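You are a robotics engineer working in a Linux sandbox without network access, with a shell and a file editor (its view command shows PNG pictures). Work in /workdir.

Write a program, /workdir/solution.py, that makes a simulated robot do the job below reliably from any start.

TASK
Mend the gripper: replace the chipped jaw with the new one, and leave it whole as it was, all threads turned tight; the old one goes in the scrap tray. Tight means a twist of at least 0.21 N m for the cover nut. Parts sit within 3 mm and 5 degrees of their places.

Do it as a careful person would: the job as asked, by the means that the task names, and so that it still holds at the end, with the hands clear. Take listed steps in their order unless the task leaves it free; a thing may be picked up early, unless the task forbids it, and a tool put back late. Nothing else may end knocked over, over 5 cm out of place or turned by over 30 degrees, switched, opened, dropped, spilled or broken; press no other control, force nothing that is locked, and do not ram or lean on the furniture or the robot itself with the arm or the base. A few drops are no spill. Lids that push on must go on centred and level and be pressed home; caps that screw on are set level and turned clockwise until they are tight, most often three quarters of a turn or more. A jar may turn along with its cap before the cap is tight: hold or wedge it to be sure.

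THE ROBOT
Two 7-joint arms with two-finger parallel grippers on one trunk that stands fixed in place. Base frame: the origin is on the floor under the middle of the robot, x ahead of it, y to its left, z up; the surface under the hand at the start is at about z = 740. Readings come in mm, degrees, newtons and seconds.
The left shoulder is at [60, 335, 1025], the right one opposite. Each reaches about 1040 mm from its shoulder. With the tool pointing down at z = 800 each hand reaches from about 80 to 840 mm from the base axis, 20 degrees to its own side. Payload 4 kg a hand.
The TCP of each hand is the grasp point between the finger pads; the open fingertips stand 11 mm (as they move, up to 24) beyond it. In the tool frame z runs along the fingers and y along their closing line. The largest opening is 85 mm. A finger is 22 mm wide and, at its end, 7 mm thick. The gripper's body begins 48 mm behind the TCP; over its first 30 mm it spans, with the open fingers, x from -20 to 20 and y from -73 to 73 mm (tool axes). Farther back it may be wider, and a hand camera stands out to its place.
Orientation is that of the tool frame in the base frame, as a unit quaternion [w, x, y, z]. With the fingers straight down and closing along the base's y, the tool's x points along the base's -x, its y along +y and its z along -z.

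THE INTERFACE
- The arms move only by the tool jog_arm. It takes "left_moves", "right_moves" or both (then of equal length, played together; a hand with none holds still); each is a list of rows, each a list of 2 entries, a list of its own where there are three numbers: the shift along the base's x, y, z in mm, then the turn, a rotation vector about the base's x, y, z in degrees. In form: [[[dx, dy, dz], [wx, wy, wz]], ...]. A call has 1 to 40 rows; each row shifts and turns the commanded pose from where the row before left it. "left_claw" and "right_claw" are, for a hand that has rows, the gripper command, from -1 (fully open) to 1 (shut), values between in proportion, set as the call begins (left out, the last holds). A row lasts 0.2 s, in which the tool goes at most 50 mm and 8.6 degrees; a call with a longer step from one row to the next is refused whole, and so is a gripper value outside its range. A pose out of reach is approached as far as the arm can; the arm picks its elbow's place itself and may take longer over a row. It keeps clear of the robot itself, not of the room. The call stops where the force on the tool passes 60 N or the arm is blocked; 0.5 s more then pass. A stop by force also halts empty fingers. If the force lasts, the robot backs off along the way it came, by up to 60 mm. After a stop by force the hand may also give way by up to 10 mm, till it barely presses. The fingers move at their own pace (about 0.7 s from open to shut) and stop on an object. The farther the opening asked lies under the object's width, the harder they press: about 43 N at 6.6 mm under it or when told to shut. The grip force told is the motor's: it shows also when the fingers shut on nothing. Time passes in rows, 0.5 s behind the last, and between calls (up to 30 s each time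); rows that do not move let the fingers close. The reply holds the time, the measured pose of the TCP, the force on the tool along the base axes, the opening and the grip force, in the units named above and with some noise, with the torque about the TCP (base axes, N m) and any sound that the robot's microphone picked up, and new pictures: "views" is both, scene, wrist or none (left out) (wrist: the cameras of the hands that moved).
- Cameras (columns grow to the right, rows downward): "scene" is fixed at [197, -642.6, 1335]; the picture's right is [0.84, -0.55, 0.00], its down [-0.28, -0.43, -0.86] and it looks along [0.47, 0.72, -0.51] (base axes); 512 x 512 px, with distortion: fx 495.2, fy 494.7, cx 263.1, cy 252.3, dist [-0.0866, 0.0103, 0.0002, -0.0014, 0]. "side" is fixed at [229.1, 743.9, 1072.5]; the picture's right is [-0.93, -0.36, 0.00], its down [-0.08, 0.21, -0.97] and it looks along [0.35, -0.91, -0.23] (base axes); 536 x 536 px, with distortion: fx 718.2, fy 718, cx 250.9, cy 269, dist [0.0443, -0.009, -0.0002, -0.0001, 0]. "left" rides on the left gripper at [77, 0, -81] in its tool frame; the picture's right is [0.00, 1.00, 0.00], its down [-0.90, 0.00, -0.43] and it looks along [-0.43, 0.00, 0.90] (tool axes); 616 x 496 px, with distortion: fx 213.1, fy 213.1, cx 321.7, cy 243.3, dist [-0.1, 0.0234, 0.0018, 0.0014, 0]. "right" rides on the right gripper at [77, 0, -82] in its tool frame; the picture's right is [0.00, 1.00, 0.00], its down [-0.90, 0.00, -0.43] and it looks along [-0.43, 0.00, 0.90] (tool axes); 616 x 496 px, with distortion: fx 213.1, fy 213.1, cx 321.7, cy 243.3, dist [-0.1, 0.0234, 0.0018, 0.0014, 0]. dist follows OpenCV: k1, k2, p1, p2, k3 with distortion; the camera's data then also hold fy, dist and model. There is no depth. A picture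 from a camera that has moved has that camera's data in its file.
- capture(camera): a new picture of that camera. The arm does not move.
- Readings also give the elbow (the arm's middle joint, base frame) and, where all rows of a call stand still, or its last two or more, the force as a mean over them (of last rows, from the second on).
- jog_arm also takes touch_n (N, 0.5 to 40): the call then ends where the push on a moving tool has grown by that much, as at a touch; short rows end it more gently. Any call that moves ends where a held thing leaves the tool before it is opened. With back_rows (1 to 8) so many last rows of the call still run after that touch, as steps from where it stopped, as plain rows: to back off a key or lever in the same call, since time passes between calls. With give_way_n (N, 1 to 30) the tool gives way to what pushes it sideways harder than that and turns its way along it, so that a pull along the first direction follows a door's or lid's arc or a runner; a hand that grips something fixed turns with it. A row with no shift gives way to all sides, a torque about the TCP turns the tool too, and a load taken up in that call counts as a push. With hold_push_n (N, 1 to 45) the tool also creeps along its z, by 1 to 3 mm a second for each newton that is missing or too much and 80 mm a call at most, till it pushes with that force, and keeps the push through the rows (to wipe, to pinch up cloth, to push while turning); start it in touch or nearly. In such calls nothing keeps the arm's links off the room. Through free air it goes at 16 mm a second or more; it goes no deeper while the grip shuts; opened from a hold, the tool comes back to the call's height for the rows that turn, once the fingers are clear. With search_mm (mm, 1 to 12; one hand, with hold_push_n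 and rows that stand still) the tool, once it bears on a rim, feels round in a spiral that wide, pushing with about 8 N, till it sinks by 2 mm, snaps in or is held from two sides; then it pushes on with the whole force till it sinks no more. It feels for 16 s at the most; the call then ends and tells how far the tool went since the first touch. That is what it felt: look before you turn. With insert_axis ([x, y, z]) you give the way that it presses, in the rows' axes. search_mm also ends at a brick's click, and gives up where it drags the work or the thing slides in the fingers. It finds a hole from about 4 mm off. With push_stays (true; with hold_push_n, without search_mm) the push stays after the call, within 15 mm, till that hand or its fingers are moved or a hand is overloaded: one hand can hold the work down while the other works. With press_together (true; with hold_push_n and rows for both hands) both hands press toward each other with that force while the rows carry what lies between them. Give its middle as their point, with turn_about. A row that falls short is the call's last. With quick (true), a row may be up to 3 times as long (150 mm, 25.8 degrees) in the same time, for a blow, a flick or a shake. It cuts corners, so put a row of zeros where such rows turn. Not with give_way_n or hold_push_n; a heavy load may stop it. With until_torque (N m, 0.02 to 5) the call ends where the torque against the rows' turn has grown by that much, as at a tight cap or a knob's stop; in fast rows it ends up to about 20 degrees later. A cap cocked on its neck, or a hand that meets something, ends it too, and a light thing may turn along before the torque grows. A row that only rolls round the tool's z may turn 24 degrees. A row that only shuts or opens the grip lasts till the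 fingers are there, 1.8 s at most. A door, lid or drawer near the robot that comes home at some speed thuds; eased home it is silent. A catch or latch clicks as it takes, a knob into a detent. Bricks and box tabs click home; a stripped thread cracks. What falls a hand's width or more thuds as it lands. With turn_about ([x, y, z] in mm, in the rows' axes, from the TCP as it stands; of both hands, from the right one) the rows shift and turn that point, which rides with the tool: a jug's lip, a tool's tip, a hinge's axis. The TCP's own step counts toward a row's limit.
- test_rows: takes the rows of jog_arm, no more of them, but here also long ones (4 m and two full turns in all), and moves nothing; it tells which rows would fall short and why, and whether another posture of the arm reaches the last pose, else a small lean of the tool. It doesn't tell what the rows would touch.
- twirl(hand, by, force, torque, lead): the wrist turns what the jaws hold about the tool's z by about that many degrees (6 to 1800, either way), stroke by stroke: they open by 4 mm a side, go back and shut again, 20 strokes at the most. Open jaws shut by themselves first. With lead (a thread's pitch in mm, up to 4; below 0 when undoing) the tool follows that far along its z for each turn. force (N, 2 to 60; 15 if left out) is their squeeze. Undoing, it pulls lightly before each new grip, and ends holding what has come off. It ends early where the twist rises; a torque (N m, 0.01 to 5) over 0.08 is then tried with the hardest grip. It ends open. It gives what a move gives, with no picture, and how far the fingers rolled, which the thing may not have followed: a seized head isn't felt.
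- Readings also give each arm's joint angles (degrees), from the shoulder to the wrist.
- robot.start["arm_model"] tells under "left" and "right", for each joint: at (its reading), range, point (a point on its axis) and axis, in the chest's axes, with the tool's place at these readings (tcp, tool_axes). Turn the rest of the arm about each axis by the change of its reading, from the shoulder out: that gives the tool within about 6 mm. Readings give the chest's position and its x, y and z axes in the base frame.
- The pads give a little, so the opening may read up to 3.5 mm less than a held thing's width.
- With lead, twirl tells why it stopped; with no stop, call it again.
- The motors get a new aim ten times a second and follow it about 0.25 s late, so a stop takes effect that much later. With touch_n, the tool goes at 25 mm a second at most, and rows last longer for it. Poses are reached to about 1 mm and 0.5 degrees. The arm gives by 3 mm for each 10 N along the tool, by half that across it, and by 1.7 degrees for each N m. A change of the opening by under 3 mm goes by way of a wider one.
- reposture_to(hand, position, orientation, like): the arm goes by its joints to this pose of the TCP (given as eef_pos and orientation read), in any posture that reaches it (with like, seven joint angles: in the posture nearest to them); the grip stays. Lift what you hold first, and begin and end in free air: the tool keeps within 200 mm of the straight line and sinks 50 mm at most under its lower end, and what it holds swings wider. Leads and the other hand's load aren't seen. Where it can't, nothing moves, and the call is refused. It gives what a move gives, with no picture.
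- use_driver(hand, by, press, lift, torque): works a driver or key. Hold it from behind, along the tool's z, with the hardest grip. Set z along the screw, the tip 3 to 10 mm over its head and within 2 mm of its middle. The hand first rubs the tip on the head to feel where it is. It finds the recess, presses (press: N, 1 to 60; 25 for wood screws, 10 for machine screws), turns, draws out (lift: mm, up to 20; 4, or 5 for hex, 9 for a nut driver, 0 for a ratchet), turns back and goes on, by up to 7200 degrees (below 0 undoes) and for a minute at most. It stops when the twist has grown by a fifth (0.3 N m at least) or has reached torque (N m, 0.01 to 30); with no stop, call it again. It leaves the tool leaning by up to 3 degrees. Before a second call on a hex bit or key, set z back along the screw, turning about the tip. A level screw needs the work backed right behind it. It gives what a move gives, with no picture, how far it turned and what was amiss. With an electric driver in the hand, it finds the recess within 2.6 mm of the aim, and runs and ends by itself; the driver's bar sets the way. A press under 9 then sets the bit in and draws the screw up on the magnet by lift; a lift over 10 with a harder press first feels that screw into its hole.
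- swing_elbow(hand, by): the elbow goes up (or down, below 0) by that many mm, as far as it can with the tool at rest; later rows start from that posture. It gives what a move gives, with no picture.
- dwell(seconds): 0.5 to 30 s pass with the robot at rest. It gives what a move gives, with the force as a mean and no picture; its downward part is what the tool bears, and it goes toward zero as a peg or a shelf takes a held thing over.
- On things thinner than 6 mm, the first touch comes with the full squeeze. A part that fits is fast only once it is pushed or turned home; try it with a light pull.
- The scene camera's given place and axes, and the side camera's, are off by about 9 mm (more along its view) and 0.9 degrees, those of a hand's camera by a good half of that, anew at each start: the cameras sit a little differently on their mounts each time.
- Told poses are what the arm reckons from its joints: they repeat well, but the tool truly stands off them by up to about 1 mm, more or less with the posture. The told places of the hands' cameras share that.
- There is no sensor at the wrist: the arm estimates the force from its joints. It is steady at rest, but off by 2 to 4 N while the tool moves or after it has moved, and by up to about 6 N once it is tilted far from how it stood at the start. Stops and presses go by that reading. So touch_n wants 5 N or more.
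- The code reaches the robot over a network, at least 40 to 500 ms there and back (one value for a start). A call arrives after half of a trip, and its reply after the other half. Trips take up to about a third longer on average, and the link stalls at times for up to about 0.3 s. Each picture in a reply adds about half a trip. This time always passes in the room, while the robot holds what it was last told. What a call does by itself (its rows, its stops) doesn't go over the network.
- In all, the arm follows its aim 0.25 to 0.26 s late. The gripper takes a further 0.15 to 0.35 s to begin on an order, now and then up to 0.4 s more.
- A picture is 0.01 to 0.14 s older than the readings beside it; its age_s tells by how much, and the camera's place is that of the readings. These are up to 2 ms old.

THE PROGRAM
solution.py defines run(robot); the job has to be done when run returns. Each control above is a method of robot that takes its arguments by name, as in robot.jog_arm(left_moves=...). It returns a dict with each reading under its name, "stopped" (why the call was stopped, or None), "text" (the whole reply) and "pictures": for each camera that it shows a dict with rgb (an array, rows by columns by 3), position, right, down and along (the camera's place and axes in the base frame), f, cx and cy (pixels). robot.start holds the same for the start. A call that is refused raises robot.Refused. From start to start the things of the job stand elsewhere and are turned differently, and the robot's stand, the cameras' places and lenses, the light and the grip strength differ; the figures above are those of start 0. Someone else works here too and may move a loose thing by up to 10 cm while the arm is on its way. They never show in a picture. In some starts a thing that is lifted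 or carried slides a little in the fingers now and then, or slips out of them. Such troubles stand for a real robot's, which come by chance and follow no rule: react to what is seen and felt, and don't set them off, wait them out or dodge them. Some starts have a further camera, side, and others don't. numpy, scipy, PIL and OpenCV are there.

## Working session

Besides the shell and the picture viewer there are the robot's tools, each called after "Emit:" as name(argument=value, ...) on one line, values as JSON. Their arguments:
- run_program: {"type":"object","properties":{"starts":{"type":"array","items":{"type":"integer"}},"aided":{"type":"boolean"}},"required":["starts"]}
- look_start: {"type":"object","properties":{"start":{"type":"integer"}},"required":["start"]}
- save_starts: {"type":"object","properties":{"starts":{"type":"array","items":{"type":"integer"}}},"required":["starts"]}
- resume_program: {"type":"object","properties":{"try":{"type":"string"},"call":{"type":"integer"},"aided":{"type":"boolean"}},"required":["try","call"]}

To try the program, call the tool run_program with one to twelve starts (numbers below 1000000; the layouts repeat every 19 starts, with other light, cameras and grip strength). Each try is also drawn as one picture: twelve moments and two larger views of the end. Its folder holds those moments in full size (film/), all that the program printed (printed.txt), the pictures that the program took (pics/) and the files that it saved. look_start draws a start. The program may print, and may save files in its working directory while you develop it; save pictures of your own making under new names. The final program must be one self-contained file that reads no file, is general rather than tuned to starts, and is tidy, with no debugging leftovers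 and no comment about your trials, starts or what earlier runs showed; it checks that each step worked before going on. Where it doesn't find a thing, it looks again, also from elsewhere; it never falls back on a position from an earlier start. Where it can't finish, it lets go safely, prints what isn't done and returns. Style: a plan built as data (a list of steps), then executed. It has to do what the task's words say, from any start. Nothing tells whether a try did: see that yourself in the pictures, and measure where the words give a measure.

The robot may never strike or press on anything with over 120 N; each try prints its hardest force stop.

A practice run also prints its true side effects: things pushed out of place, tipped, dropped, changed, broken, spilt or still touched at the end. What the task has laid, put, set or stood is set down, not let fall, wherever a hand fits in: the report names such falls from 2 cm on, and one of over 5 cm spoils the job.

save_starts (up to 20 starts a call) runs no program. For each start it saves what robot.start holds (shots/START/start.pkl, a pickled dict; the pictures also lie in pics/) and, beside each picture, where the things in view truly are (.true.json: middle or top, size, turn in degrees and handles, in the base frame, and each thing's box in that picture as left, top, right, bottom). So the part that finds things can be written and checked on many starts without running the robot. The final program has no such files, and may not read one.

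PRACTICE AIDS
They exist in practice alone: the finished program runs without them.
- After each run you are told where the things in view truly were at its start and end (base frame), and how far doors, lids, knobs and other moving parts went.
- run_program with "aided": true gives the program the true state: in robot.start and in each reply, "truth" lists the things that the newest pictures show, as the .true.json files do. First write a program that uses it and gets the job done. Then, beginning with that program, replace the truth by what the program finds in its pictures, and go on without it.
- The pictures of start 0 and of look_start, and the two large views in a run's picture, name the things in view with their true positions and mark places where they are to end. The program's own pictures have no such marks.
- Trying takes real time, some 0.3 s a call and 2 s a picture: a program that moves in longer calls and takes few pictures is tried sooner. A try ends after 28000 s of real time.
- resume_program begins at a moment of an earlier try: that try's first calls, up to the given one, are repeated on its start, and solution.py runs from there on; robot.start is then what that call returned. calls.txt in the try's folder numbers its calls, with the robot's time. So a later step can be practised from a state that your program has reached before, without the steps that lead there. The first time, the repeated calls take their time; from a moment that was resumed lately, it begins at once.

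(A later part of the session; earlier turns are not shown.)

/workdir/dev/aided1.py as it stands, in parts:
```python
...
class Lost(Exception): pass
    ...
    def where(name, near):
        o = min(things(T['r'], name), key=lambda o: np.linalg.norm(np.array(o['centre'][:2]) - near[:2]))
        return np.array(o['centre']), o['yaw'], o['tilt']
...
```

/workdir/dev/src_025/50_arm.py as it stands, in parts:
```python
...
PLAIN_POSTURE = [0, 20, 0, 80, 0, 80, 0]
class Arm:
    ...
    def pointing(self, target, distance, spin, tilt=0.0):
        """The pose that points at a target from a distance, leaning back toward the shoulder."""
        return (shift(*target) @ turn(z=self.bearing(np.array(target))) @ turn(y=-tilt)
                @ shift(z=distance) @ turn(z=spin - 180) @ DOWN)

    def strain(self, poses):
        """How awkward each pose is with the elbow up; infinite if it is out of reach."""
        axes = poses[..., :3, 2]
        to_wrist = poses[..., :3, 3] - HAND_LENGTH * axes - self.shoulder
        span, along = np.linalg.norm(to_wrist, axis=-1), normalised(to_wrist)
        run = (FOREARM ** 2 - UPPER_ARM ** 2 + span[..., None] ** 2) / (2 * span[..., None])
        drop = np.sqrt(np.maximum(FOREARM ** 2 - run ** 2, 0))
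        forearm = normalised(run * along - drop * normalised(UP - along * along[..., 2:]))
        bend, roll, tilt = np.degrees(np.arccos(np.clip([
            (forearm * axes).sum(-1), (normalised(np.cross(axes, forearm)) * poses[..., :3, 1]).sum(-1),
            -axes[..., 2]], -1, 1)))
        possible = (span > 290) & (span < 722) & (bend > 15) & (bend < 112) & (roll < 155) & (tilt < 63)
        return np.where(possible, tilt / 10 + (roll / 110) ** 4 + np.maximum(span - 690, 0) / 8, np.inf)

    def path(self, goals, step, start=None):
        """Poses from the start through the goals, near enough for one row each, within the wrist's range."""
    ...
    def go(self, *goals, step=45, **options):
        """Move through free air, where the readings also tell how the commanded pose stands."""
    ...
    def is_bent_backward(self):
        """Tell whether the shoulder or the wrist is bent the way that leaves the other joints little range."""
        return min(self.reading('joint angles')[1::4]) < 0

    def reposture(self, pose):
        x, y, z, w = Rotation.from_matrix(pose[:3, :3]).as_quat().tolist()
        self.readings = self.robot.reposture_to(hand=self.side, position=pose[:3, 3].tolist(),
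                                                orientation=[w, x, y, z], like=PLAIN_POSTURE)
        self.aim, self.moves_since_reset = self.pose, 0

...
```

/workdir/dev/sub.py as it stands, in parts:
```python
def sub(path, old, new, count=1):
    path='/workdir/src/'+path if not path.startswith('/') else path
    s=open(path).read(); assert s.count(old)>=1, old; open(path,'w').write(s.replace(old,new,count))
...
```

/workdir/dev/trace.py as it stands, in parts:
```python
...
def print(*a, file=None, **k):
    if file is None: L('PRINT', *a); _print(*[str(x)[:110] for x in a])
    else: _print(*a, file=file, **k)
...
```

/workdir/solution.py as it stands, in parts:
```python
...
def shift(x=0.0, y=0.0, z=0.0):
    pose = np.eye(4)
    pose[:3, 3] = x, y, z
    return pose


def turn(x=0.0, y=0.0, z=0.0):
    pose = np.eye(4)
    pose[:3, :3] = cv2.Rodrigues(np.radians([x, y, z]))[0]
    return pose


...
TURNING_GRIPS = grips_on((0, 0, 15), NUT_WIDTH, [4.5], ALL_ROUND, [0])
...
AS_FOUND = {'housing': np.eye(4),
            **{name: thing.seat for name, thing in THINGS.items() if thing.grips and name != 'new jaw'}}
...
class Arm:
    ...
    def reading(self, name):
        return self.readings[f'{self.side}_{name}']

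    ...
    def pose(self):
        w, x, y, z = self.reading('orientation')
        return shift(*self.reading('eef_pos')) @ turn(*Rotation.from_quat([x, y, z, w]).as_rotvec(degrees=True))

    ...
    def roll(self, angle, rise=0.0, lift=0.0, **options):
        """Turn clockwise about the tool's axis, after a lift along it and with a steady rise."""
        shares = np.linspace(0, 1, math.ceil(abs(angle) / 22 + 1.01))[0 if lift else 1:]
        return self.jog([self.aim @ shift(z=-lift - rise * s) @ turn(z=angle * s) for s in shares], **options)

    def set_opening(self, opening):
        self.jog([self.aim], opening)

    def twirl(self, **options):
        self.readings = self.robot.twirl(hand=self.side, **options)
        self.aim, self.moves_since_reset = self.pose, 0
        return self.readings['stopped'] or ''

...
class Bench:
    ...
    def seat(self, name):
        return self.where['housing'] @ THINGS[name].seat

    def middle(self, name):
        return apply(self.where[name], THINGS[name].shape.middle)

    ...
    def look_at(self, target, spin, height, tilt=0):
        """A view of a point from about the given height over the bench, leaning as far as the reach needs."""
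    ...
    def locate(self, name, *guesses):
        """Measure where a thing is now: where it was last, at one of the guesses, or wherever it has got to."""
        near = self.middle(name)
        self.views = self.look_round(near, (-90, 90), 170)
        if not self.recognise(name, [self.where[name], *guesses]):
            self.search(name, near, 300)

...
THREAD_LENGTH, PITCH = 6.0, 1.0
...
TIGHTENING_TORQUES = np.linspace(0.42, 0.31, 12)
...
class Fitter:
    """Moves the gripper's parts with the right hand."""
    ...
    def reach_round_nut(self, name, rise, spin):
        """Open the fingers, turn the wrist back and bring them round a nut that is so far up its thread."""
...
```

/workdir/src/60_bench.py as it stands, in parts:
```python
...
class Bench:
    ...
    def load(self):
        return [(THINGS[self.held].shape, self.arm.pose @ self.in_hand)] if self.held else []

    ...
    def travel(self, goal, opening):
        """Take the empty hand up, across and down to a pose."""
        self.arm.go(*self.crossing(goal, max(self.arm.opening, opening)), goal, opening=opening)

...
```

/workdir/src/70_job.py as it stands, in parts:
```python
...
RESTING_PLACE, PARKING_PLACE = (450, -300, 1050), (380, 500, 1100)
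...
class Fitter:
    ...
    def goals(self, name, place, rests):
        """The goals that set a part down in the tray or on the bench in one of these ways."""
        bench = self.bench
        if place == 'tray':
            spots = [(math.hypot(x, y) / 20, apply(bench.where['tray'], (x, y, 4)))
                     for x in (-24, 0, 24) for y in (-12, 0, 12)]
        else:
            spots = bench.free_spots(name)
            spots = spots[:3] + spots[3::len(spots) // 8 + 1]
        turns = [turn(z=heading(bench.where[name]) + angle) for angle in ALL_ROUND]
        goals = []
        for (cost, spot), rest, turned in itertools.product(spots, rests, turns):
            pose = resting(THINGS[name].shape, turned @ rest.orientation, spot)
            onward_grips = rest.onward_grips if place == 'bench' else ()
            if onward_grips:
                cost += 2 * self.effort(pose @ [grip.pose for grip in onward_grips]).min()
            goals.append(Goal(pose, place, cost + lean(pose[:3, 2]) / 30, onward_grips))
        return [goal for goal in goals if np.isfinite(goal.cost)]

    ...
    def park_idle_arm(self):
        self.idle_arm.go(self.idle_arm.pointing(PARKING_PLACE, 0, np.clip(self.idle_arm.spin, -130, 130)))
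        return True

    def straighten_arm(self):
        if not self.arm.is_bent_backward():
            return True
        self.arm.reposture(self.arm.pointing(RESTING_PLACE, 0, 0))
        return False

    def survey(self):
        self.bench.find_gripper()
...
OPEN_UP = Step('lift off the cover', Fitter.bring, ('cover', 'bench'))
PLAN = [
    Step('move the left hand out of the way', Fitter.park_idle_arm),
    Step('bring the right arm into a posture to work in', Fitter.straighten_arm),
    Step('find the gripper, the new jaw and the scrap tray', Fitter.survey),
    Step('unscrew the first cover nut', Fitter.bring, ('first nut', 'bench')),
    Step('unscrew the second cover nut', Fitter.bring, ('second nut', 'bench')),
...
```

View /workdir/my/s157.png

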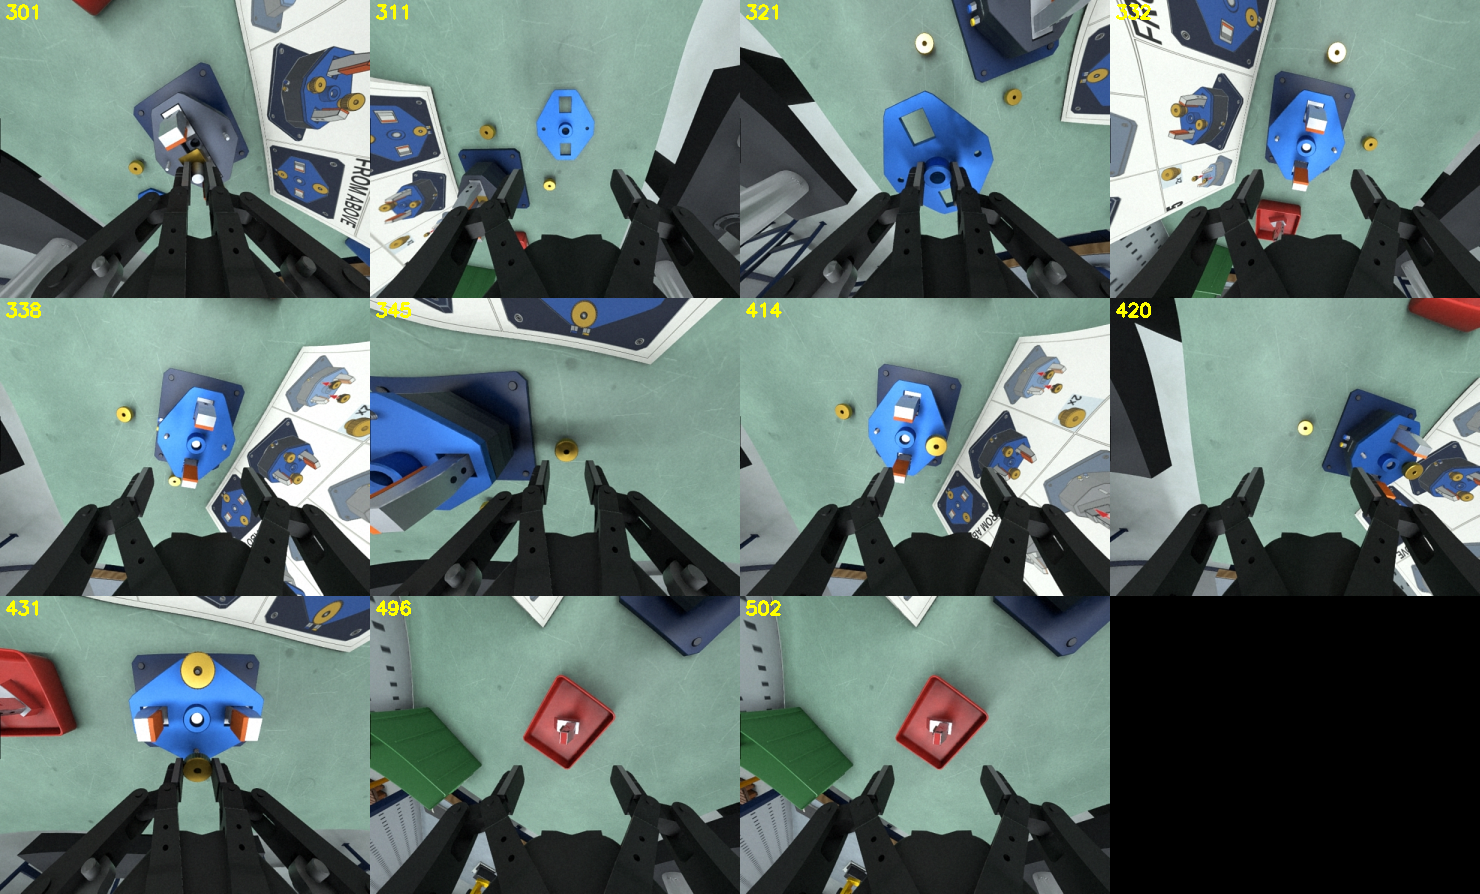

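View /workdir/runs/031_start152/film.png

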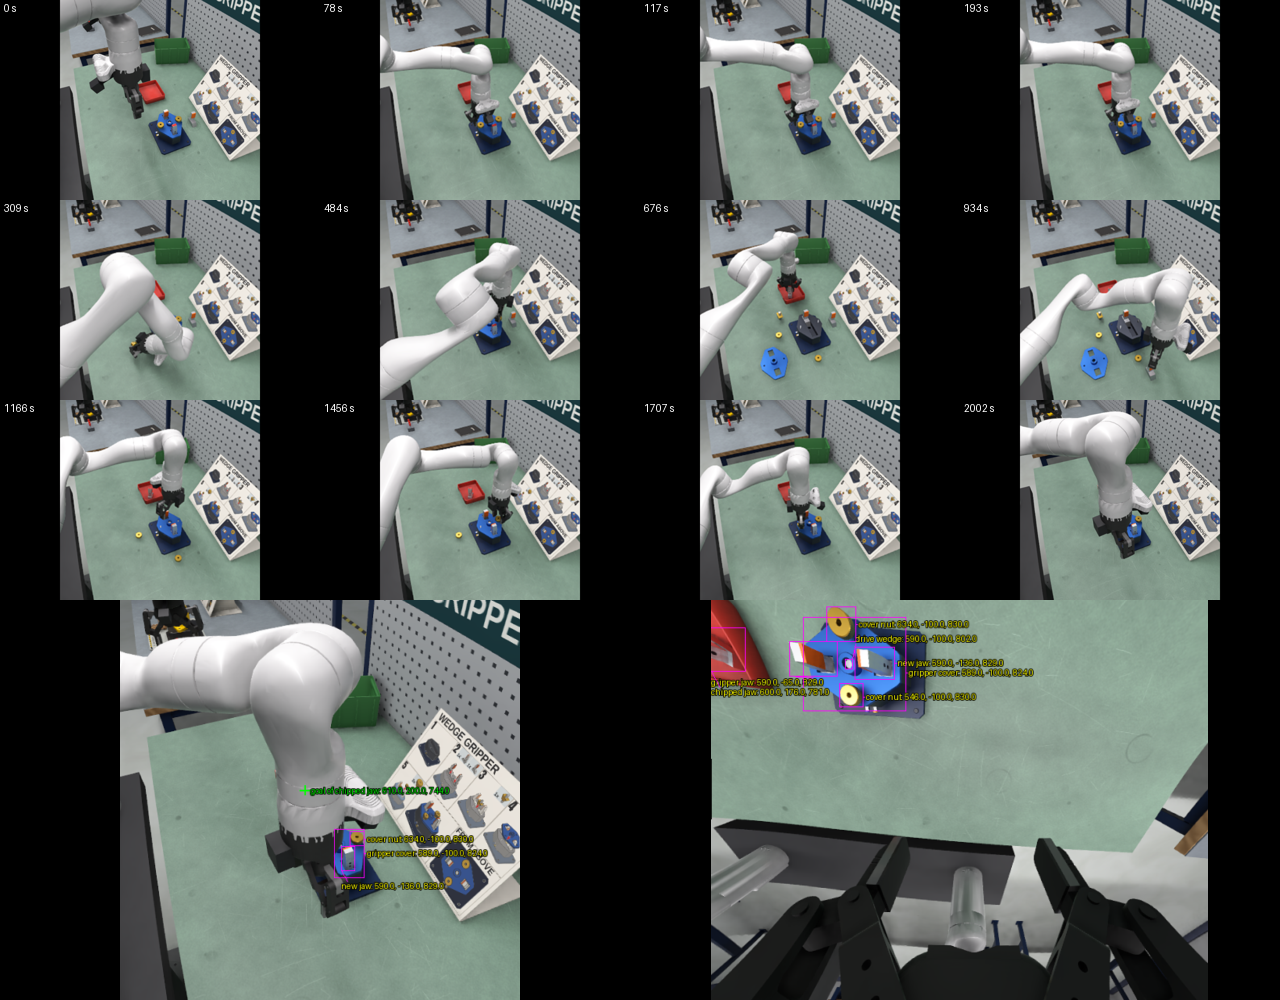

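```bash
cd /workdir && cat dev/build.sh; cat dev/nutturn.py; cat > dev/t_weak.py <<'E'


def run(robot):
    f = Fitter(robot); arm, bench = f.arm, f.bench
    name = 'second nut' if arm.pose[0, 3] > 590 else 'first nut'
    p = arm.pose[:3, 3]
    housing = shift(p[0] - (44 if name == 'second nut' else -44), p[1], 740) @ turn(z=-90)
    bench.where = {n: housing @ s for n, s in AS_FOUND.items()}
    dz = p[2] - (bench.seat(name) @ TURNING_GRIPS[0].pose)[2, 3]
    print('pos', p, 'dz', dz, 'spin', arm.spin)
    bench.where = {n: shift(z=dz) @ w for n, w in bench.where.items()}
    spin = arm.spin

    def nuts():
        t = robot.capture(camera='right')['truth']
        return [(x['middle'], x['turn']) if 'turn' in x else x for x in t if 'nut' in x['name']]
    print(nuts())
    for torque in TIGHTENING_TORQUES[:12:3]:
        s = arm.twirl(by=90, force=40, torque=float(torque), lead=PITCH)
        print(round(torque, 2), s, '|', arm.readings['text'][:300].replace('\n', ' '))
        print(nuts())
        f.reach_round_nut(name, 0, spin)
    arm.set_opening(0)
    print('grip', arm.opening, arm.reading('grip_force'), arm.reading('wrist_torque'))
    for i in range(24):
        arm.roll(4)
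        print(i, arm.reading('wrist_torque'), arm.opening, arm.reading('contact_force'))
    print(nuts())
E
dev/build.sh dev/t_weak.py
```

```text
#!/bin/sh
# usage: build.sh [extra dev files...]
cd /workdir; cat src/*.py "$@" > solution.py; python -c "import solution" && wc -l solution.py
import sys; sys.path.insert(0,'/workdir/dev')
from holds import *
for d in sorted(glob.glob(f'/workdir/runs/{sys.argv[1]}_*')):
    run=os.path.basename(d); N=notes(run); L=log(run)
    for a,b in zip([n for n in N if n['kind']!='realign'],[n for n in N if n['kind']!='realign'][1:]):
        tw=[x for x in L[a['n']:b['n']] if x[2]=='twirl']
        if a['kind']=='hold' and tw:
            y=[min(tru(n['views'][-1]['truth'],'cover nut'),key=lambda o:np.linalg.norm(n['pose'][:3,3]-o['centre']))['yaw'] for n in (a,b)]
            rolls=0; prev=None
            for i in range(a['n'],tw[0][0]):
                k,r=L[i][3],L[i][4]
                if 'until_torque' in k: rolls+=(heading(toolpose(L[i-1][4]))-heading(toolpose(r))+20)%360-20
            print(run,a['name'],y,'past',round(wrapped(y[0]-y[1])),'own',round(rolls-2160),'twirl',[round(wrapped(heading(toolpose(L[x[0]-1][4]))-heading(toolpose(x[4]))-90)+90) for x in tw],'grip',L[tw[0][0]-3][4]['right_grip_force'],[x[4].get('heard') for x in tw])
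1716 solution.py
```

Emit:
resume_program(try="031_start152", call=683, aided=true)

```text
start 152: the program ran to its end; ended at 1410 s after 43 calls; force stops 0; side effects: gr nut1 is still touched; picture: runs/032_start152/film.png
truly, at the start (base frame, mm): gripper jaw middle [590.0, -65.0, 829.0], turned 90.0 degrees; new jaw middle [728.0, -86.0, 777.0], turned 87.0 degrees; gripper cover middle [590.0, -100.0, 824.0], turned -90.0 degrees; cover nut middle [546.0, -100.0, 830.0], turned -90.0 degrees; cover nut middle [634.0, -100.0, 830.0], turned -90.0 degrees; chipped jaw middle [590.0, -135.0, 829.0], turned -90.0 degrees; scrap top [610.0, 200.0, 744.0], turned -90.0 degrees; scrap tray middle [610.0, 200.0, 757.0], turned -90.0 degrees
truly, at the end (base frame, mm): gripper jaw middle [590.0, -65.0, 829.0], turned 90.0 degrees; new jaw middle [590.0, -136.0, 829.0], turned -90.0 degrees; drive wedge middle [590.0, -100.0, 802.0], turned -90.0 degrees; gripper cover middle [589.0, -100.0, 824.0], turned -90.0 degrees; cover nut middle [451.0, -60.0, 750.0], turned 145.0 degrees; cover nut middle [634.0, -100.0, 832.0], turned -83.0 degrees; chipped jaw middle [600.0, 176.0, 781.0], turned -120.0 degrees; scrap top [610.0, 200.0, 744.0], turned -90.0 degrees; leaflet middle [883.0, -132.0, 873.0], turned -93.0 degrees; scrap tray middle [610.0, 200.0, 757.0], turned -90.0 degrees
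on: [0.0, -0.624, 0.782, -0.001] left_contact_force: [-0.8, 0.8, 2.2] left_mean force: [-0.73, 0.59, 2.41] left_wrist_torque: [-0.07, 0.04, -0.09] left_grip_width: 85.2 left_grip_force: 0.0 left_joint angles: [-28.7, 6.7, -0.4, 89.3, 0
[{'name': 'cover nut', 'centre': [451.0, -60.0, 750.0], 'size': [30.0, 29.0, 20.0], 'yaw': 145.0, 'tilt': 0, 'foot_top_z': [740.0, 760.0]}, {'name': 'cover nut', 'centre': [634.0, -100.0, 832.0], 'size': [30.0, 29.0, 20.0], 'yaw': 62.0, 'tilt': 0, 'foot_top_z': [822.0, 842.0]}]
0.33  | clock: 1387.4 left_eef_pos: [379.4, 500.9, 1100.4] left_orientation: [0.0, -0.624, 0.782, -0.001] left_contact_force: [-1.1, 0.9, 1.4] left_mean force: [-0.89, 0.81, 1.51] left_wrist_torque: [-0.12, -0.14, 0.0] left_grip_width: 85.2 left_grip_force: 0.1 left_joint angles: [-28.7, 6.7, -0.4, 89.3, 0.
[{'name': 'cover nut', 'centre': [451.0, -60.0, 750.0], 'size': [30.0, 29.0, 20.0], 'yaw': 145.0, 'tilt': 0, 'foot_top_z': [740.0, 760.0]}, {'name': 'cover nut', 'centre': [634.0, -100.0, 832.0], 'size': [30.0, 29.0, 20.0], 'yaw': -22.0, 'tilt': 0, 'foot_top_z': [822.0, 842.0]}]
grip 28.4 45.1 [-0.21, -0.13, -0.01]
0 [-0.15, -0.08, -0.11] 28.4 [4.7, -4.8, 0.4]
1 [-0.13, -0.35, 0.02] 28.4 [2.3, -4.9, 0.7]
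2 [-0.1, -0.28, 0.03] 28.4 [3.7, -4.4, 1.2]
3 [-0.23, -0.41, 0.01] 28.4 [2.2, -3.5, 1.5]
4 [-0.12, -0.26, 0.0] 28.4 [2.8, -3.0, 1.5]
5 [-0.12, -0.35, 0.1] 28.4 [3.3, -3.3, 1.1]
6 [-0.14, -0.2, 0.14] 28.4 [2.5, -1.8, -0.2]
7 [-0.12, -0.14, 0.07] 28.4 [2.1, -2.1, 0.3]
8 [-0.13, -0.3, 0.11] 28.4 [2.0, -2.0, 0.3]
9 [-0.22, -0.42, 0.02] 28.4 [1.5, -0.3, 1.3]
10 [0.02, -0.15, 0.05] 28.4 [2.8, -1.1, 1.6]
11 [-0.04, -0.22, 0.05] 28.4 [3.0, 0.5, 0.5]
12 [-0.09, -0.28, 0.07] 28.4 [2.9, 0.0, 0.4]
13 [0.0, -0.29, 0.19] 28.4 [4.4, 3.0, -0.8]
14 [-0.09, -0.3, 0.2] 28.4 [2.5, 2.7, -0.4]
15 [-0.12, -0.38, 0.16] 28.4 [2.1, 3.1, -0.1]
16 [-0.11, -0.39, 0.18] 28.4 [2.1, 3.2, 0.0]
17 [-0.12, -0.37, 0.16] 28.4 [2.2, 3.1, -0.1]
18 [-0.15, -0.4, 0.16] 28.4 [1.9, 3.3, 0.1]
19 [-0.13, -0.39, 0.17] 28.4 [2.0, 3.2, -0.1]
20 [-0.12, -0.37, 0.15] 28.4 [2.2, 3.2, -0.1]
21 [-0.13, -0.39, 0.17] 28.4 [2.1, 3.2, -0.1]
22 [-0.13, -0.39, 0.16] 28.4 [2.0, 3.2, 0.0]
23 [-0.12, -0.4, 0.17] 28.4 [2.0, 3.2, -0.2]
[{'name': 'cover nut', 'centre': [451.0, -60.0, 750.0], 'size': [30.0, 29.0, 20.0], 'yaw': 145.0, 'tilt': 0, 'foot_top_z': [740.0, 760.0]}, {'name': 'cover nut', 'centre': [634.0, -100.0, 832.0], 'size': [30.0, 29.0, 20.0], 'yaw': -83.0, 'tilt': 0, 'foot_top_z': [822.0, 842.0]}]
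```

```bash
cd /workdir && dev/build.sh; head -3 runs/032_start152/printed.txt | cut -c1-330; grep -o "'yaw': [-0-9.]*, 'tilt': 0, 'foot_top_z': \[82[0-9]" runs/032_start152/printed.txt; sed -n 628,684p runs/031_start152/calls.txt | awk '{printf "%s:%.1f ", $1, $2-p; p=$2}'; echo; echo; sed -n 350,410p runs/031_start154/calls.txt | awk '{printf "%s:%.1f ", $1, $2-p; p=$2}'; cat dev/joints.py; cat dev/trace.py
```

```text
1688 solution.py
pos [ 625.5 -100.1  856.7] dz 2.63733505235939 spin 22.62076110534062
[{'name': 'cover nut', 'centre': [451.0, -60.0, 750.0], 'size': [30.0, 29.0, 20.0], 'yaw': 145.0, 'tilt': 0, 'foot_top_z': [740.0, 760.0]}, {'name': 'cover nut', 'centre': [634.0, -100.0, 833.0], 'size': [30.0, 29.0, 20.0], 'yaw': -27.0, 'tilt': 0, 'foot_top_z': [823.0, 843.0]}]
0.42  | clock: 1333.9 left_eef_pos: [379.4, 500.9, 1100.4] left_orientation: [0.0, -0.624, 0.782, -0.001] left_contact_force: [-1.4, -0.7, 0.8] left_mean force: [-1.46, -0.79, 0.52] left_wrist_torque: [0.08, -0.12, 0.07] left_grip_width: 85.2 left_grip_force: 0.0 left_joint angles: [-28.7, 6.7, -0.4, 89.3, 
'yaw': -27.0, 'tilt': 0, 'foot_top_z': [823
'yaw': -119.0, 'tilt': 0, 'foot_top_z': [823
'yaw': 158.0, 'tilt': 0, 'foot_top_z': [823
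'yaw': 62.0, 'tilt': 0, 'foot_top_z': [822
'yaw': -22.0, 'tilt': 0, 'foot_top_z': [822
'yaw': -83.0, 'tilt': 0, 'foot_top_z': [822
628:1193.7 629:2.7 630:2.4 631:0.0 632:2.2 633:2.2 634:1.8 635:1.2 636:1.6 637:3.4 638:1.3 639:1.2 640:3.4 641:1.5 642:3.2 643:1.2 644:1.1 645:4.0 646:1.8 647:3.2 648:1.2 649:1.4 650:4.0 651:1.9 652:3.2 653:1.1 654:1.4 655:4.9 656:1.9 657:3.1 658:1.2 659:1.4 660:4.7 661:1.5 662:3.2 663:1.2 664:1.1 665:5.2 666:1.6 667:3.9 668:1.2 669:1.2 670:4.2 671:1.8 672:3.1 673:1.2 674:1.3 675:5.5 676:1.7 677:3.2 678:1.2 679:1.2 680:4.4 681:1.8 682:1.6 683:1.2 684:16.0 

350:849.4 351:2.9 352:2.5 353:0.1 354:2.4 355:2.4 356:2.7 357:1.2 358:1.7 359:4.1 360:1.5 361:1.4 362:4.2 363:2.0 364:4.4 365:1.2 366:1.3 367:4.0 368:1.2 369:4.2 370:1.3 371:1.3 372:4.0 373:1.2 374:4.2 375:1.3 376:1.3 377:4.0 378:1.2 379:4.2 380:1.2 381:1.5 382:4.0 383:1.6 384:4.4 385:1.3 386:1.4 387:4.0 388:1.3 389:4.4 390:1.2 391:1.3 392:3.9 393:1.3 394:4.2 395:1.4 396:1.4 397:4.0 398:1.3 399:4.3 400:1.3 401:1.3 402:4.1 403:1.3 404:2.5 405:1.4 406:14.1 407:2.2 408:4.1 409:0.1 410:6.3 import pickle, glob, sys, numpy as np
np.set_printoptions(precision=0, suppress=True, linewidth=200)
def log(d):
    f = open(d + '/log.pkl', 'rb')
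    while True:
        try: yield pickle.load(f)
        except EOFError: return
for run in sys.argv[1:]:
    for d in sorted(glob.glob(f'runs/{run}_*')):
        J = np.array([r['right_joint angles'] for *_, r in log(d) if 'right_joint angles' in r])
        print(d[5:], J.min(0), J.max(0))


# ======== development tracing (not part of the final program)
import pickle, time, sys, traceback
np.set_printoptions(precision=1, suppress=True, linewidth=200)
TN = {'first nut': 'cover nut', 'second nut': 'cover nut', 'cover': 'gripper cover', 'wedge': 'drive wedge', 'good jaw': 'gripper jaw', 'new jaw': 'new jaw', 'chipped jaw': 'chipped jaw', 'tray': 'scrap tray'}
class D: truth = None; f = None; t0 = time.time(); clock = 0; pics = 0; fitter = None; robot = None; depth = 0; hook = None
def L(*a): print(f'[{D.robot.n} {D.clock:.0f}s {time.time() - D.t0:.0f}r]', ' ' * D.depth, *a, file=D.f)
def P(T): return f'{T[:3, 3]} h{heading(T):.1f} l{lean(T[:3, 2]):.1f}'
def err(name, T):
    m = apply(T, THINGS[name].shape.middle); c = [o for o in D.truth or [] if o['name'] == TN.get(name)]
    if not c: return ''
    o = min(c, key=lambda o: np.linalg.norm(m - o['centre']))
    return f"ERR {m - o['centre']} yaw {wrapped(heading(T) - o['yaw']):.1f} tilt {o['tilt']}"
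class Rec:
    def __init__(s, robot):
        s._r = robot; s.start = robot.start; s.Refused = robot.Refused; s.n = 0
        s._f = open('log.pkl', 'wb'); s._put('start', {}, robot.start)
    def _put(s, name, k, r):
        r = dict(r); r['pictures'] = list(r.get('pictures') or {})
        pickle.dump((s.n, '', name, k, r), s._f); s._f.flush()
    def __getattr__(s, name):
        f = getattr(s._r, name)
        def call(**k):
            r = f(**k); s.n += 1; s._put(name, k, r); D.clock = r.get('clock', D.clock)
            if name == 'capture': D.truth = r.get('truth'); D.pics += 1
            if name == 'test_rows' and 'short' in r['text']: L('test_rows', r['text'][:150])
            elif r.get('stopped') or r.get('heard') or 'search_mm' in k or 'out of reach' in r['text']:
                L(name, [x for x in k if 'moves' not in x], r.get('right_eef_pos'), 'F', r.get('right_contact_force'), 'T', r.get('right_wrist_torque'), 'w', r.get('right_grip_width'), '|', str(r['stopped'])[:130], r.get('heard') or '', [l[:160] for l in r['text'].split('\n') if 'out of reach' in l])
            return r
        return call
def wrap(owner, name, before=None, after=None):
    f = owner[name] if isinstance(owner, dict) else getattr(owner, name)
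    def g(*a, **k):
        if before: before(*a, **k)
        D.depth += 1
        try: r = f(*a, **k)
        finally: D.depth -= 1
        if after: after(r, *a, **k)
        return r
    if isinstance(owner, dict): owner[name] = g
    else: setattr(owner, name, g)
def note(kind, name, views, pose):
    b = D.fitter.bench
    pickle.dump(dict(kind=kind, name=name, n=D.robot.n, views=[v.meta for v in views], pose=pose, where=dict(b.where), held=b.held, in_hand=b.in_hand, mount=b.arm.mount_error), D.notes); D.notes.flush()
def _look(v, arm): v.meta = dict(pic=D.pics, tool=arm.pose, opening=arm.opening, truth=D.truth)
wrap(Arm, 'look', after=_look)
wrap(Fitter, '__init__', after=lambda r, s, robot: setattr(D, 'fitter', s))
wrap(globals(), 'likeness', after=lambda r, views, shape, pose, others: L(f'likeness {r:.2f}', [v.meta['pic'] for v in views], P(pose)))
wrap(globals(), 'credence', after=lambda r, ev, thing, pose, others: r < SURE and L(f'credence {r:.2f}', [v.meta['pic'] for v in ev], P(pose)))
wrap(Bench, 'find_gripper', after=lambda r, b: L('mount', P(b.arm.mount_error), {n: P(p) for n, p in b.where.items() if n not in AS_FOUND or n == 'housing'}))
wrap(Bench, 'locate', after=lambda r, b, name, *g: (L('LOCATED', name, P(b.where[name]), err(name, b.where[name])), note('locate', name, b.views, b.where[name])))
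wrap(Bench, 'search', before=lambda b, name, near, span: L('SEARCH', name, near))
wrap(Bench, 'realign', after=lambda r, b, name, view: (L('realign', name, P(b.where[name])), note('realign', name, [view], b.where[name])))
wrap(Fitter, 'choose_way', after=lambda w, f, name, place: L('WAY', name, w[1].place, 'grip', P(w[0].pose), round(w[0].width), 'rough' * int(w[0].tolerance > 4), 'goal', P(w[1].pose), [(round(np.linalg.norm(t)), round(s)) for t, s in map(f.arm.angles, (f.bench.where[name] @ w[0].pose, w[1].pose @ w[0].pose))]))
wrap(Fitter, 'check_hold', before=lambda f, v: L('hold was', P(f.bench.in_hand), err(f.bench.held, f.arm.pose @ f.bench.in_hand), 'w', f.arm.opening),
     after=lambda r, f, v: (L('hold now', P(f.bench.in_hand), err(f.bench.held, f.arm.pose @ f.bench.in_hand)), note('hold', f.bench.held, [v], f.arm.pose @ f.bench.in_hand)))
wrap(Fitter, 'lower', after=lambda r, f, name, goal, *a, **k: L('LOWERED', name, r, (f.bench.where[name] - goal)[:3, 3]))
wrap(Fitter, 'is_on_thread', before=lambda f: setattr(D, 'z', f.arm.pose[2, 3]), after=lambda r, f: L('thread', r, round(f.arm.pose[2, 3] - D.z, 1), f.arm.reading('contact_force'), f.arm.opening))
_print = print
def print(*a, file=None, **k):
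    if file is None: L('PRINT', *a); _print(*[str(x)[:110] for x in a])
    else: _print(*a, file=file, **k)
_run = run
def run(robot):
    D.f = open('log.txt', 'w', buffering=1); D.notes = open('notes.pkl', 'wb'); D.robot = Rec(robot)
    try: _run(D.robot)
    except Exception: L(traceback.format_exc()); raise
```

```bash
cd /workdir && grep -h " mount " runs/026_*/log.txt | sed "s/.*'housing': '\([^']*\)'.*/\1/"; ls runs/032_start152/pics; python - <<'E'
import json,glob
for f in sorted(glob.glob('runs/032_start152/pics/*right.json')):
    j=json.load(open(f)); print(f[-16:], {k:j[k] for k in j if k in('position','along','right')})
E
cat dev/t_post.py | head -40
```

```text
[ 589.9 -100.4  739.7] h-90.3 l0.0
[589.9 -49.2 740.2] h-90.3 l0.0
[ 590.1 -200.6  740.5] h-90.3 l0.0
[640.4 -49.9 739.6] h-90.2 l0.0
[590.4 -49.7 738.9] h-90.3 l0.0
[589.4 -50.  740. ] h-90.1 l0.0
[ 590.6 -100.8  740.9] h-90.3 l0.0
[589.1 -99.5 739.3] h-89.7 l0.0
[ 590.  -100.2  739.4] h-90.1 l0.0
[589.2 -99.2 738.3] h-90.0 l0.0
[ 690.2 -199.4  738.7] h-90.4 l0.0
[ 689.7 -199.5  740.6] h-90.0 l0.0
741_right.json
741_right.png
743_right.json
743_right.png
747_right.json
747_right.png
752_right.json
752_right.png
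756_right.json
756_right.png
784_right.json
784_right.png
s/741_right.json {'position': [680.4, -43.4, 936.4], 'right': [0.71, -0.7041, 0.0141], 'along': [-0.3098, -0.3304, -0.8916]}
s/743_right.json {'position': [704.4, -81.6, 937.9], 'right': [0.2549, -0.9666, 0.0256], 'along': [-0.4297, -0.137, -0.8925]}
s/747_right.json {'position': [702.4, -83.4, 939.9], 'right': [0.2576, -0.9662, 0.0151], 'along': [-0.4148, -0.1246, -0.9013]}
s/752_right.json {'position': [702.6, -83.0, 940.2], 'right': [0.2598, -0.9656, 0.0029], 'along': [-0.4177, -0.115, -0.9013]}
s/756_right.json {'position': [704.0, -82.2, 939.7], 'right': [0.2604, -0.9654, 0.0097], 'along': [-0.4161, -0.1213, -0.9012]}
s/784_right.json {'position': [701.4, -113.8, 939.7], 'right': [-0.1964, -0.9805, -0.0061], 'along': [-0.4118, 0.0882, -0.907]}
import pickle, glob, numpy as np
np.set_printoptions(precision=0, suppress=True, linewidth=200)
rows = {}
for d in glob.glob('shots/*'):
    s = pickle.load(open(d + '/start.pkl', 'rb')); rows[int(d[6:])] = s
for d in glob.glob('runs/01[78]_*'):
    s = pickle.load(open(d + '/log.pkl', 'rb'))[-1]; rows[int(d.split('start')[1])] = s
for n in sorted(rows, key=lambda n: (n % 19, n)):
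    s = rows[n]
    f = lambda k: ' '.join(f'{x:4.0f}' for x in s[k])
    print(f'{n:3d}', f('right_eef_pos'), '|', f('right_joint angles'), '||', f('left_eef_pos'), '|', f('left_joint angles'), '| c', f('chest position'))
print({k: (v if k != 'joints' else [(j['range']) for j in v]) for k, v in rows[0]['arm_model']['right'].items()} if isinstance(rows[0]['arm_model']['right'], dict) else rows[0]['arm_model']['right'])
```

```bash
cd /workdir && cat > dev/t_read.py <<'E'


def run(robot):
    print({k: v for k, v in robot.start.items() if k.startswith('right') or k.startswith('chest')})
    f = Fitter(robot); arm = f.arm
    arm.go(shift(z=60) @ arm.aim)
    print(arm.reading('joint angles'), arm.reading('elbow'), arm.spin)
    for a in (100, -100, -100, -100):
        print(arm.roll(a), arm.reading('joint angles'), arm.reading('elbow'), round(arm.spin))
    print(robot.start.get('arm_model', {}).get('right'))
E
dev/build.sh dev/t_read.py
```

```text
1698 solution.py
```

Emit:
resume_program(try="031_start152", call=683, aided=true)

```text
start 152: the program ran to its end; ended at 1328 s after 5 calls; force stops 0; side effects: none; picture: runs/033_start152/film.png
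truly, at the start (base frame, mm): gripper jaw middle [590.0, -65.0, 829.0], turned 90.0 degrees; new jaw middle [728.0, -86.0, 777.0], turned 87.0 degrees; gripper cover middle [590.0, -100.0, 824.0], turned -90.0 degrees; cover nut middle [546.0, -100.0, 830.0], turned -90.0 degrees; cover nut middle [634.0, -100.0, 830.0], turned -90.0 degrees; chipped jaw middle [590.0, -135.0, 829.0], turned -90.0 degrees; scrap top [610.0, 200.0, 744.0], turned -90.0 degrees; scrap tray middle [610.0, 200.0, 757.0], turned -90.0 degrees
truly, at the end (base frame, mm): gripper jaw middle [590.0, -65.0, 829.0], turned 90.0 degrees; new jaw middle [590.0, -136.0, 829.0], turned -90.0 degrees; drive wedge middle [590.0, -100.0, 802.0], turned -90.0 degrees; gripper cover middle [589.0, -100.0, 824.0], turned -90.0 degrees; cover nut middle [451.0, -60.0, 750.0], turned 145.0 degrees; cover nut middle [634.0, -100.0, 833.0], turned -27.0 degrees; chipped jaw middle [600.0, 176.0, 781.0], turned -120.0 degrees; scrap top [610.0, 200.0, 744.0], turned -90.0 degrees; leaflet middle [883.0, -132.0, 873.0], turned -93.0 degrees; scrap tray middle [610.0, 200.0, 757.0], turned -90.0 degrees
{'right_eef_pos': [625.5, -100.1, 856.7], 'right_orientation': [0.011, 0.923, 0.384, -0.009], 'right_contact_force': [3.3, -3.0, 0.9], 'right_wrist_torque': [-0.24, -0.34, 0.09], 'right_grip_width': 38.4, 'right_grip_force': 2.9, 'right_joint angles': [49.5, 65.7, 72.3, 63.8, 121.2, -86.3, -125.4], 'right_elbow': [318.2, -42.8, 1193.0], "right joints allow a turn about the tool's z of": [50.0, -330.0], 'chest position': [0.0, -0.2, 1024.7], 'chest axes': [[1.0, 0.0, -0.0001], [0.0, 1.0, 0.0001], [0.0001, -0.0001, 1.0]]}
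[48.7, 61.8, 73.6, 58.9, 123.6, -92.4, -128.3] [314.1, -56.0, 1218.1] 21.994212636022382
out of reach [49.7, 75.4, 103.9, 59.1, 97.3, -109.8, -175.1] [334.1, -27.0, 1124.8] -31
None [43.4, 54.0, 51.1, 58.8, 142.0, -83.2, -89.1] [315.1, -100.0, 1268.0] 69
None [35.1, 49.2, 28.4, 58.8, 159.1, -77.4, 1.9] [326.0, -151.0, 1297.8] 169
None [25.7, 48.1, 6.2, 57.3, 176.2, -76.2, 91.5] [344.7, -198.9, 1305.0] 269
{'at': [-20.63, 17.64, -58.03, 82.86, 14.91, 87.5, 143.24], 'range': [[-175.0, 175.0], [-126.0, 126.0], [-175.0, 175.0], [2.0, 145.0], [-175.0, 175.0], [-117.0, 117.0], [-175.0, 175.0]], 'point': [[60.0, -330.0, -128.4], [58.1, -335.0, 0.0], [115.5, -363.5, 200.5], [171.6, -381.0, 402.6], [334.8, -251.3, 395.8], [419.5, -187.8, 391.4], [419.7, -187.4, 224.0]], 'axis': [[0.0, 0.0, 1.0], [0.3524, 0.9359, 0.0], [-0.2836, 0.1068, -0.953], [-0.57, 0.7804, 0.2571], [-0.8004, -0.598, 0.0407], [-0.5985, 0.8011, 0.0], [-0.0022, -0.0017, 1.0]], 'slides': [False, False, False, False, False, False, False], 'tcp': [420.0, -187.2, 81.9], 'tool_axes': [[-1.0, -0.0001, -0.0022], [-0.0001, 1.0, 0.0017], [0.0022, 0.0017, -1.0]]}
```

```bash
cd /workdir && dev/build.sh; python dev/joints.py 013 017 021 026 028 029 2>&1 | sed 's/  */ /g'
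```

```text
1688 solution.py
013_start1 [ -61. 13. -107. 23. -56. 8. -153.] [ 59. 84. 69. 121. 72. 112. 139.]
013_start12 [ -74. 2. -122. 23. -61. 17. -160.] [ 61. 76. 78. 131. 91. 104. 144.]
013_start7 [ -53. 5. -78. 2. -58. 15. -153.] [ 72. 85. 76. 132. 122. 111. 134.]
013_start8 [ -52. 12. -74. 13. -62. 1. -141.] [ 86. 82. 78. 121. 75. 114. 145.]
017_start18 [ -60. 14. -88. 20. -56. 17. -123.] [ 60. 69. 72. 121. 61. 92. 138.]
017_start19 [ -31. 6. -68. 22. -54. 17. -121.] [ 59. 68. 69. 114. 56. 89. 145.]
017_start20 [ -47. 9. -69. 20. -62. 16. -119.] [ 67. 81. 80. 120. 69. 103. 142.]
017_start23 [ -33. 7. -65. 30. -63. 18. -120.] [ 64. 68. 79. 114. 54. 87. 146.]
017_start24 [ -33. 5. -64. 25. -55. 20. -145.] [ 40. 70. 67. 108. 55. 95. 136.]
017_start25 [ -55. 13. -76. 28. -60. 21. -126.] [ 63. 70. 73. 111. 58. 94. 139.]
017_start26 [ -32. 5. -74. 24. -54. 19. -145.] [ 65. 69. 72. 130. 56. 96. 138.]
017_start27 [ -32. 7. -67. 28. -62. 17. -121.] [ 63. 68. 77. 114. 55. 87. 143.]
017_start29 [ -52. 12. -68. 21. -62. 11. -124.] [ 61. 68. 79. 129. 56. 89. 141.]
017_start31 [ -61. 12. -84. 3. -54. 19. -128.] [ 59. 74. 70. 120. 61. 99. 140.]
017_start34 [ -53. 12. -66. 28. -62. 20. -124.] [ 56. 71. 75. 108. 56. 95. 139.]
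017_start36 [ -38. 7. -66. 28. -62. 18. -135.] [ 64. 69. 78. 115. 54. 99. 150.]
021_start49 [ -41. -38. -79. 26. -53. 18. -116.] [116. 68. 76. 118. 57. 95. 140.]
021_start52 [ -34. 5. -70. 24. -53. 18. -152.] [ 53. 68. 71. 126. 56. 96. 138.]
021_start53 [ -21. 6. -64. 23. -56. 23. -123.] [ 55. 70. 68. 107. 55. 97. 148.]
021_start54 [ -24. 6. -66. 29. -64. 19. -119.] [ 64. 68. 81. 120. 54. 87. 140.]
021_start55 [ -50. 11. -66. 24. -65. 17. -120.] [ 69. 86. 79. 116. 55. 89. 142.]
021_start56 [ -55. 12. -73. 21. -60. 16. -121.] [ 61. 68. 77. 121. 58. 90. 148.]
021_start63 [ -36. 8. -63. 25. -59. 22. -125.] [ 56. 70. 72. 110. 54. 93. 146.]
021_start64 [ -56. -40. -77. 21. -58. -29. -135.] [122. 91. 79. 130. 60. 106. 136.]
021_start71 [ -36. 5. -74. 20. -66. 18. -157.] [ 70. 84. 73. 126. 56. 107. 146.]
021_start83 [ -32. 5. -77. 26. -57. 19. -153.] [ 54. 69. 76. 130. 55. 96. 134.]
021_start87 [ -61. 12. -86. 26. -58. 16. -124.] [ 48. 67. 74. 110. 66. 88. 139.]
021_start90 [ -36. -26. -77. 25. -54. 19. -114.] [123. 69. 78. 126. 56. 96. 135.]
026_start1000 [ -60. 14. -80. 7. -56. -24. -124.] [ 60. 73. 72. 127. 64. 96. 139.]
026_start1001 [ -53. 12. -74. 28. -62. 18. -122.] [ 66. 68. 78. 113. 56. 87. 140.]
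026_start1002 [ -37. -33. -74. 25. -53. 19. -113.] [118. 69. 79. 126. 56. 98. 145.]
026_start1003 [ -50. 11. -74. 26. -61. 21. -125.] [ 56. 70. 74. 107. 58. 94. 142.]
026_start1004 [ -29. 7. -66. 28. -63. 18. -121.] [ 64. 68. 79. 119. 55. 87. 145.]
026_start1005 [ -48. 11. -70. 28. -63. 18. -120.] [ 64. 68. 80. 116. 57. 87. 142.]
026_start1006 [ -49. 11. -67. 22. -63. 16. -119.] [ 62. 68. 81. 121. 55. 89. 139.]
026_start1007 [ -42. 9. -69. 22. -61. 19. -120.] [ 62. 68. 78. 121. 56. 88. 150.]
026_start1008 [ -57. 12. -74. 24. -58. 16. -121.] [ 60. 69. 75. 113. 60. 87. 141.]
026_start1009 [ -54. 12. -78. 9. -61. 15. -120.] [ 61. 72. 78. 113. 58. 99. 145.]
026_start1012 [ -30. 5. -64. 25. -56. 20. -146.] [ 40. 70. 68. 105. 54. 95. 136.]
026_start119 [ -59. 12. -88. 20. -59. 20. -126.] [ 41. 70. 72. 114. 59. 94. 141.]
Traceback (most recent call last):
 File "/workdir/dev/joints.py", line 10, in <module>
 J = np.array([r['right_joint angles'] for *_, r in log(d) if 'right_joint angles' in r])
 ~~~^^^
 File "/workdir/dev/joints.py", line 4, in log
 f = open(d + '/log.pkl', 'rb')
FileNotFoundError: [Errno 2] No such file or directory: 'runs/028_start130/log.pkl'
```

```bash
cd /workdir && cat > dev/t_read.py <<'E'


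def run(robot):
    f = Fitter(robot); arm = f.arm
    arm.go(shift(z=60) @ arm.aim)
    f.bench.travel(arm.pointing(RESTING_PLACE, 0, np.clip(arm.spin, -130, 130)), 85)
    print(arm.reading('joint angles'), arm.reading('elbow'), arm.spin)
    for place in (RESTING_PLACE, (600, -300, 1100), (450, -300, 1200), (700, -300, 1200)):
        try:
            arm.reposture(arm.pointing(place, 0, 0))
            print(place, 'ok', arm.reading('joint angles'), arm.reading('eef_pos'), arm.readings['stopped'])
            break
        except robot.Refused as e:
            print(place, e)
E
dev/build.sh dev/t_read.py
```

```text
1702 solution.py
```

Emit:
resume_program(try="031_start152", call=683, aided=true)

```text
start 152: the program ran to its end; ended at 1343 s after 3 calls; force stops 0; side effects: none; picture: runs/034_start152/film.png
truly, at the start (base frame, mm): gripper jaw middle [590.0, -65.0, 829.0], turned 90.0 degrees; new jaw middle [728.0, -86.0, 777.0], turned 87.0 degrees; gripper cover middle [590.0, -100.0, 824.0], turned -90.0 degrees; cover nut middle [546.0, -100.0, 830.0], turned -90.0 degrees; cover nut middle [634.0, -100.0, 830.0], turned -90.0 degrees; chipped jaw middle [590.0, -135.0, 829.0], turned -90.0 degrees; scrap top [610.0, 200.0, 744.0], turned -90.0 degrees; scrap tray middle [610.0, 200.0, 757.0], turned -90.0 degrees
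truly, at the end (base frame, mm): gripper jaw middle [590.0, -65.0, 829.0], turned 90.0 degrees; new jaw middle [590.0, -136.0, 829.0], turned -90.0 degrees; drive wedge middle [590.0, -100.0, 802.0], turned -90.0 degrees; gripper cover middle [589.0, -100.0, 824.0], turned -90.0 degrees; cover nut middle [451.0, -60.0, 750.0], turned 145.0 degrees; cover nut middle [634.0, -100.0, 833.0], turned -27.0 degrees; chipped jaw middle [600.0, 176.0, 781.0], turned -120.0 degrees; scrap top [610.0, 200.0, 744.0], turned -90.0 degrees
[60.7, 36.7, 97.0, 93.9, 143.7, -90.9, -115.6] [197.0, -113.1, 1358.2] 22.019745190193845
(450, -300, 1050) ok [-2.5, 12.1, -8.6, 92.3, 2.0, 75.6, -1.4] [450.2, -299.7, 1050.0] None
```

```bash
cd /workdir && python - <<'E'
import sys; sys.path.insert(0,'dev')
from sub import sub
sub('50_arm.py', '''    def strain(self, poses):''', '''    def hanging_at(self, place):
        """The pose that points straight down at a place, the wrist turned about as it is now."""
        return self.pointing(place, 0, np.clip(self.spin, -130, 130))

    def strain(self, poses):''')
sub('70_job.py', '''self.idle_arm.go(self.idle_arm.pointing(PARKING_PLACE, 0, np.clip(self.idle_arm.spin, -130, 130)))''',
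 '''self.idle_arm.go(self.idle_arm.hanging_at(PARKING_PLACE))''')
sub('70_job.py', '''    def straighten_arm(self):
        if not self.arm.is_bent_backward():
            return True
        self.arm.reposture''', '''    def straighten_arm(self):
        """See whether the arm is bent the awkward way. If so, change its posture, high over the bench."""
        if not self.arm.is_bent_backward():
            return True
        with contextlib.suppress(Setback):
            self.bench.travel(self.arm.hanging_at(RESTING_PLACE), 85)
        self.arm.reposture''')
sub('70_job.py', '''        bench = self.bench
        if place == 'tray':
            bench.locate('tray')
''', '''        bench = self.bench
        with contextlib.suppress(*self.troubles):
            self.straighten_arm()
        if place == 'tray':
            bench.locate('tray')
''')
E
cat > dev/flip.py <<'E'


_bring = Fitter.bring
_count = [0]
def flipping_bring(self, name, place):
    _count[0] += 1
    if _count[0] in (3, 12, 19):
        arm = self.arm
        self.bench.travel(arm.pointing(RESTING_PLACE, 0, 22), 85)
        PLAIN_POSTURE[:] = [60, 37, 97, 94, 144, -91, -116]
        try:
            arm.reposture(arm.pointing(RESTING_PLACE, 0, 22))
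        finally:
            PLAIN_POSTURE[:] = [0, 20, 0, 80, 0, 80, 0]
        self.bench.look_at(self.bench.middle('housing'), 100, 170)
        if _count[0] == 12:
            arm.roll(-150)
        print('FLIPPED', arm.reading('joint angles'))
        r = _bring(self, name, place)
        print('AFTER', arm.reading('joint angles'))
        return r
    return _bring(self, name, place)
PLAN[:] = [s._replace(action=flipping_bring) if s.action is _bring and s is not OPEN_UP else s for s in PLAN]
E
dev/build.sh && cp solution.py dev/final_v4.py && diff dev/final_v3.py dev/final_v4.py; dev/build.sh dev/trace.py dev/flip.py
```

```text
1697 solution.py
897a898,901
>     def hanging_at(self, place):
>         """The pose that points straight down at a place, the wrist turned about as it is now."""
>         return self.pointing(place, 0, np.clip(self.spin, -130, 130))
> 
1568c1572
<         self.idle_arm.go(self.idle_arm.pointing(PARKING_PLACE, 0, np.clip(self.idle_arm.spin, -130, 130)))
---
>         self.idle_arm.go(self.idle_arm.hanging_at(PARKING_PLACE))
1571a1576
>         """See whether the arm is bent the awkward way. If so, change its posture, high over the bench."""
1573a1579,1580
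>         with contextlib.suppress(Setback):
>             self.bench.travel(self.arm.hanging_at(RESTING_PLACE), 85)
1583a1591,1592
>         with contextlib.suppress(*self.troubles):
>             self.straighten_arm()
1788 solution.py
```

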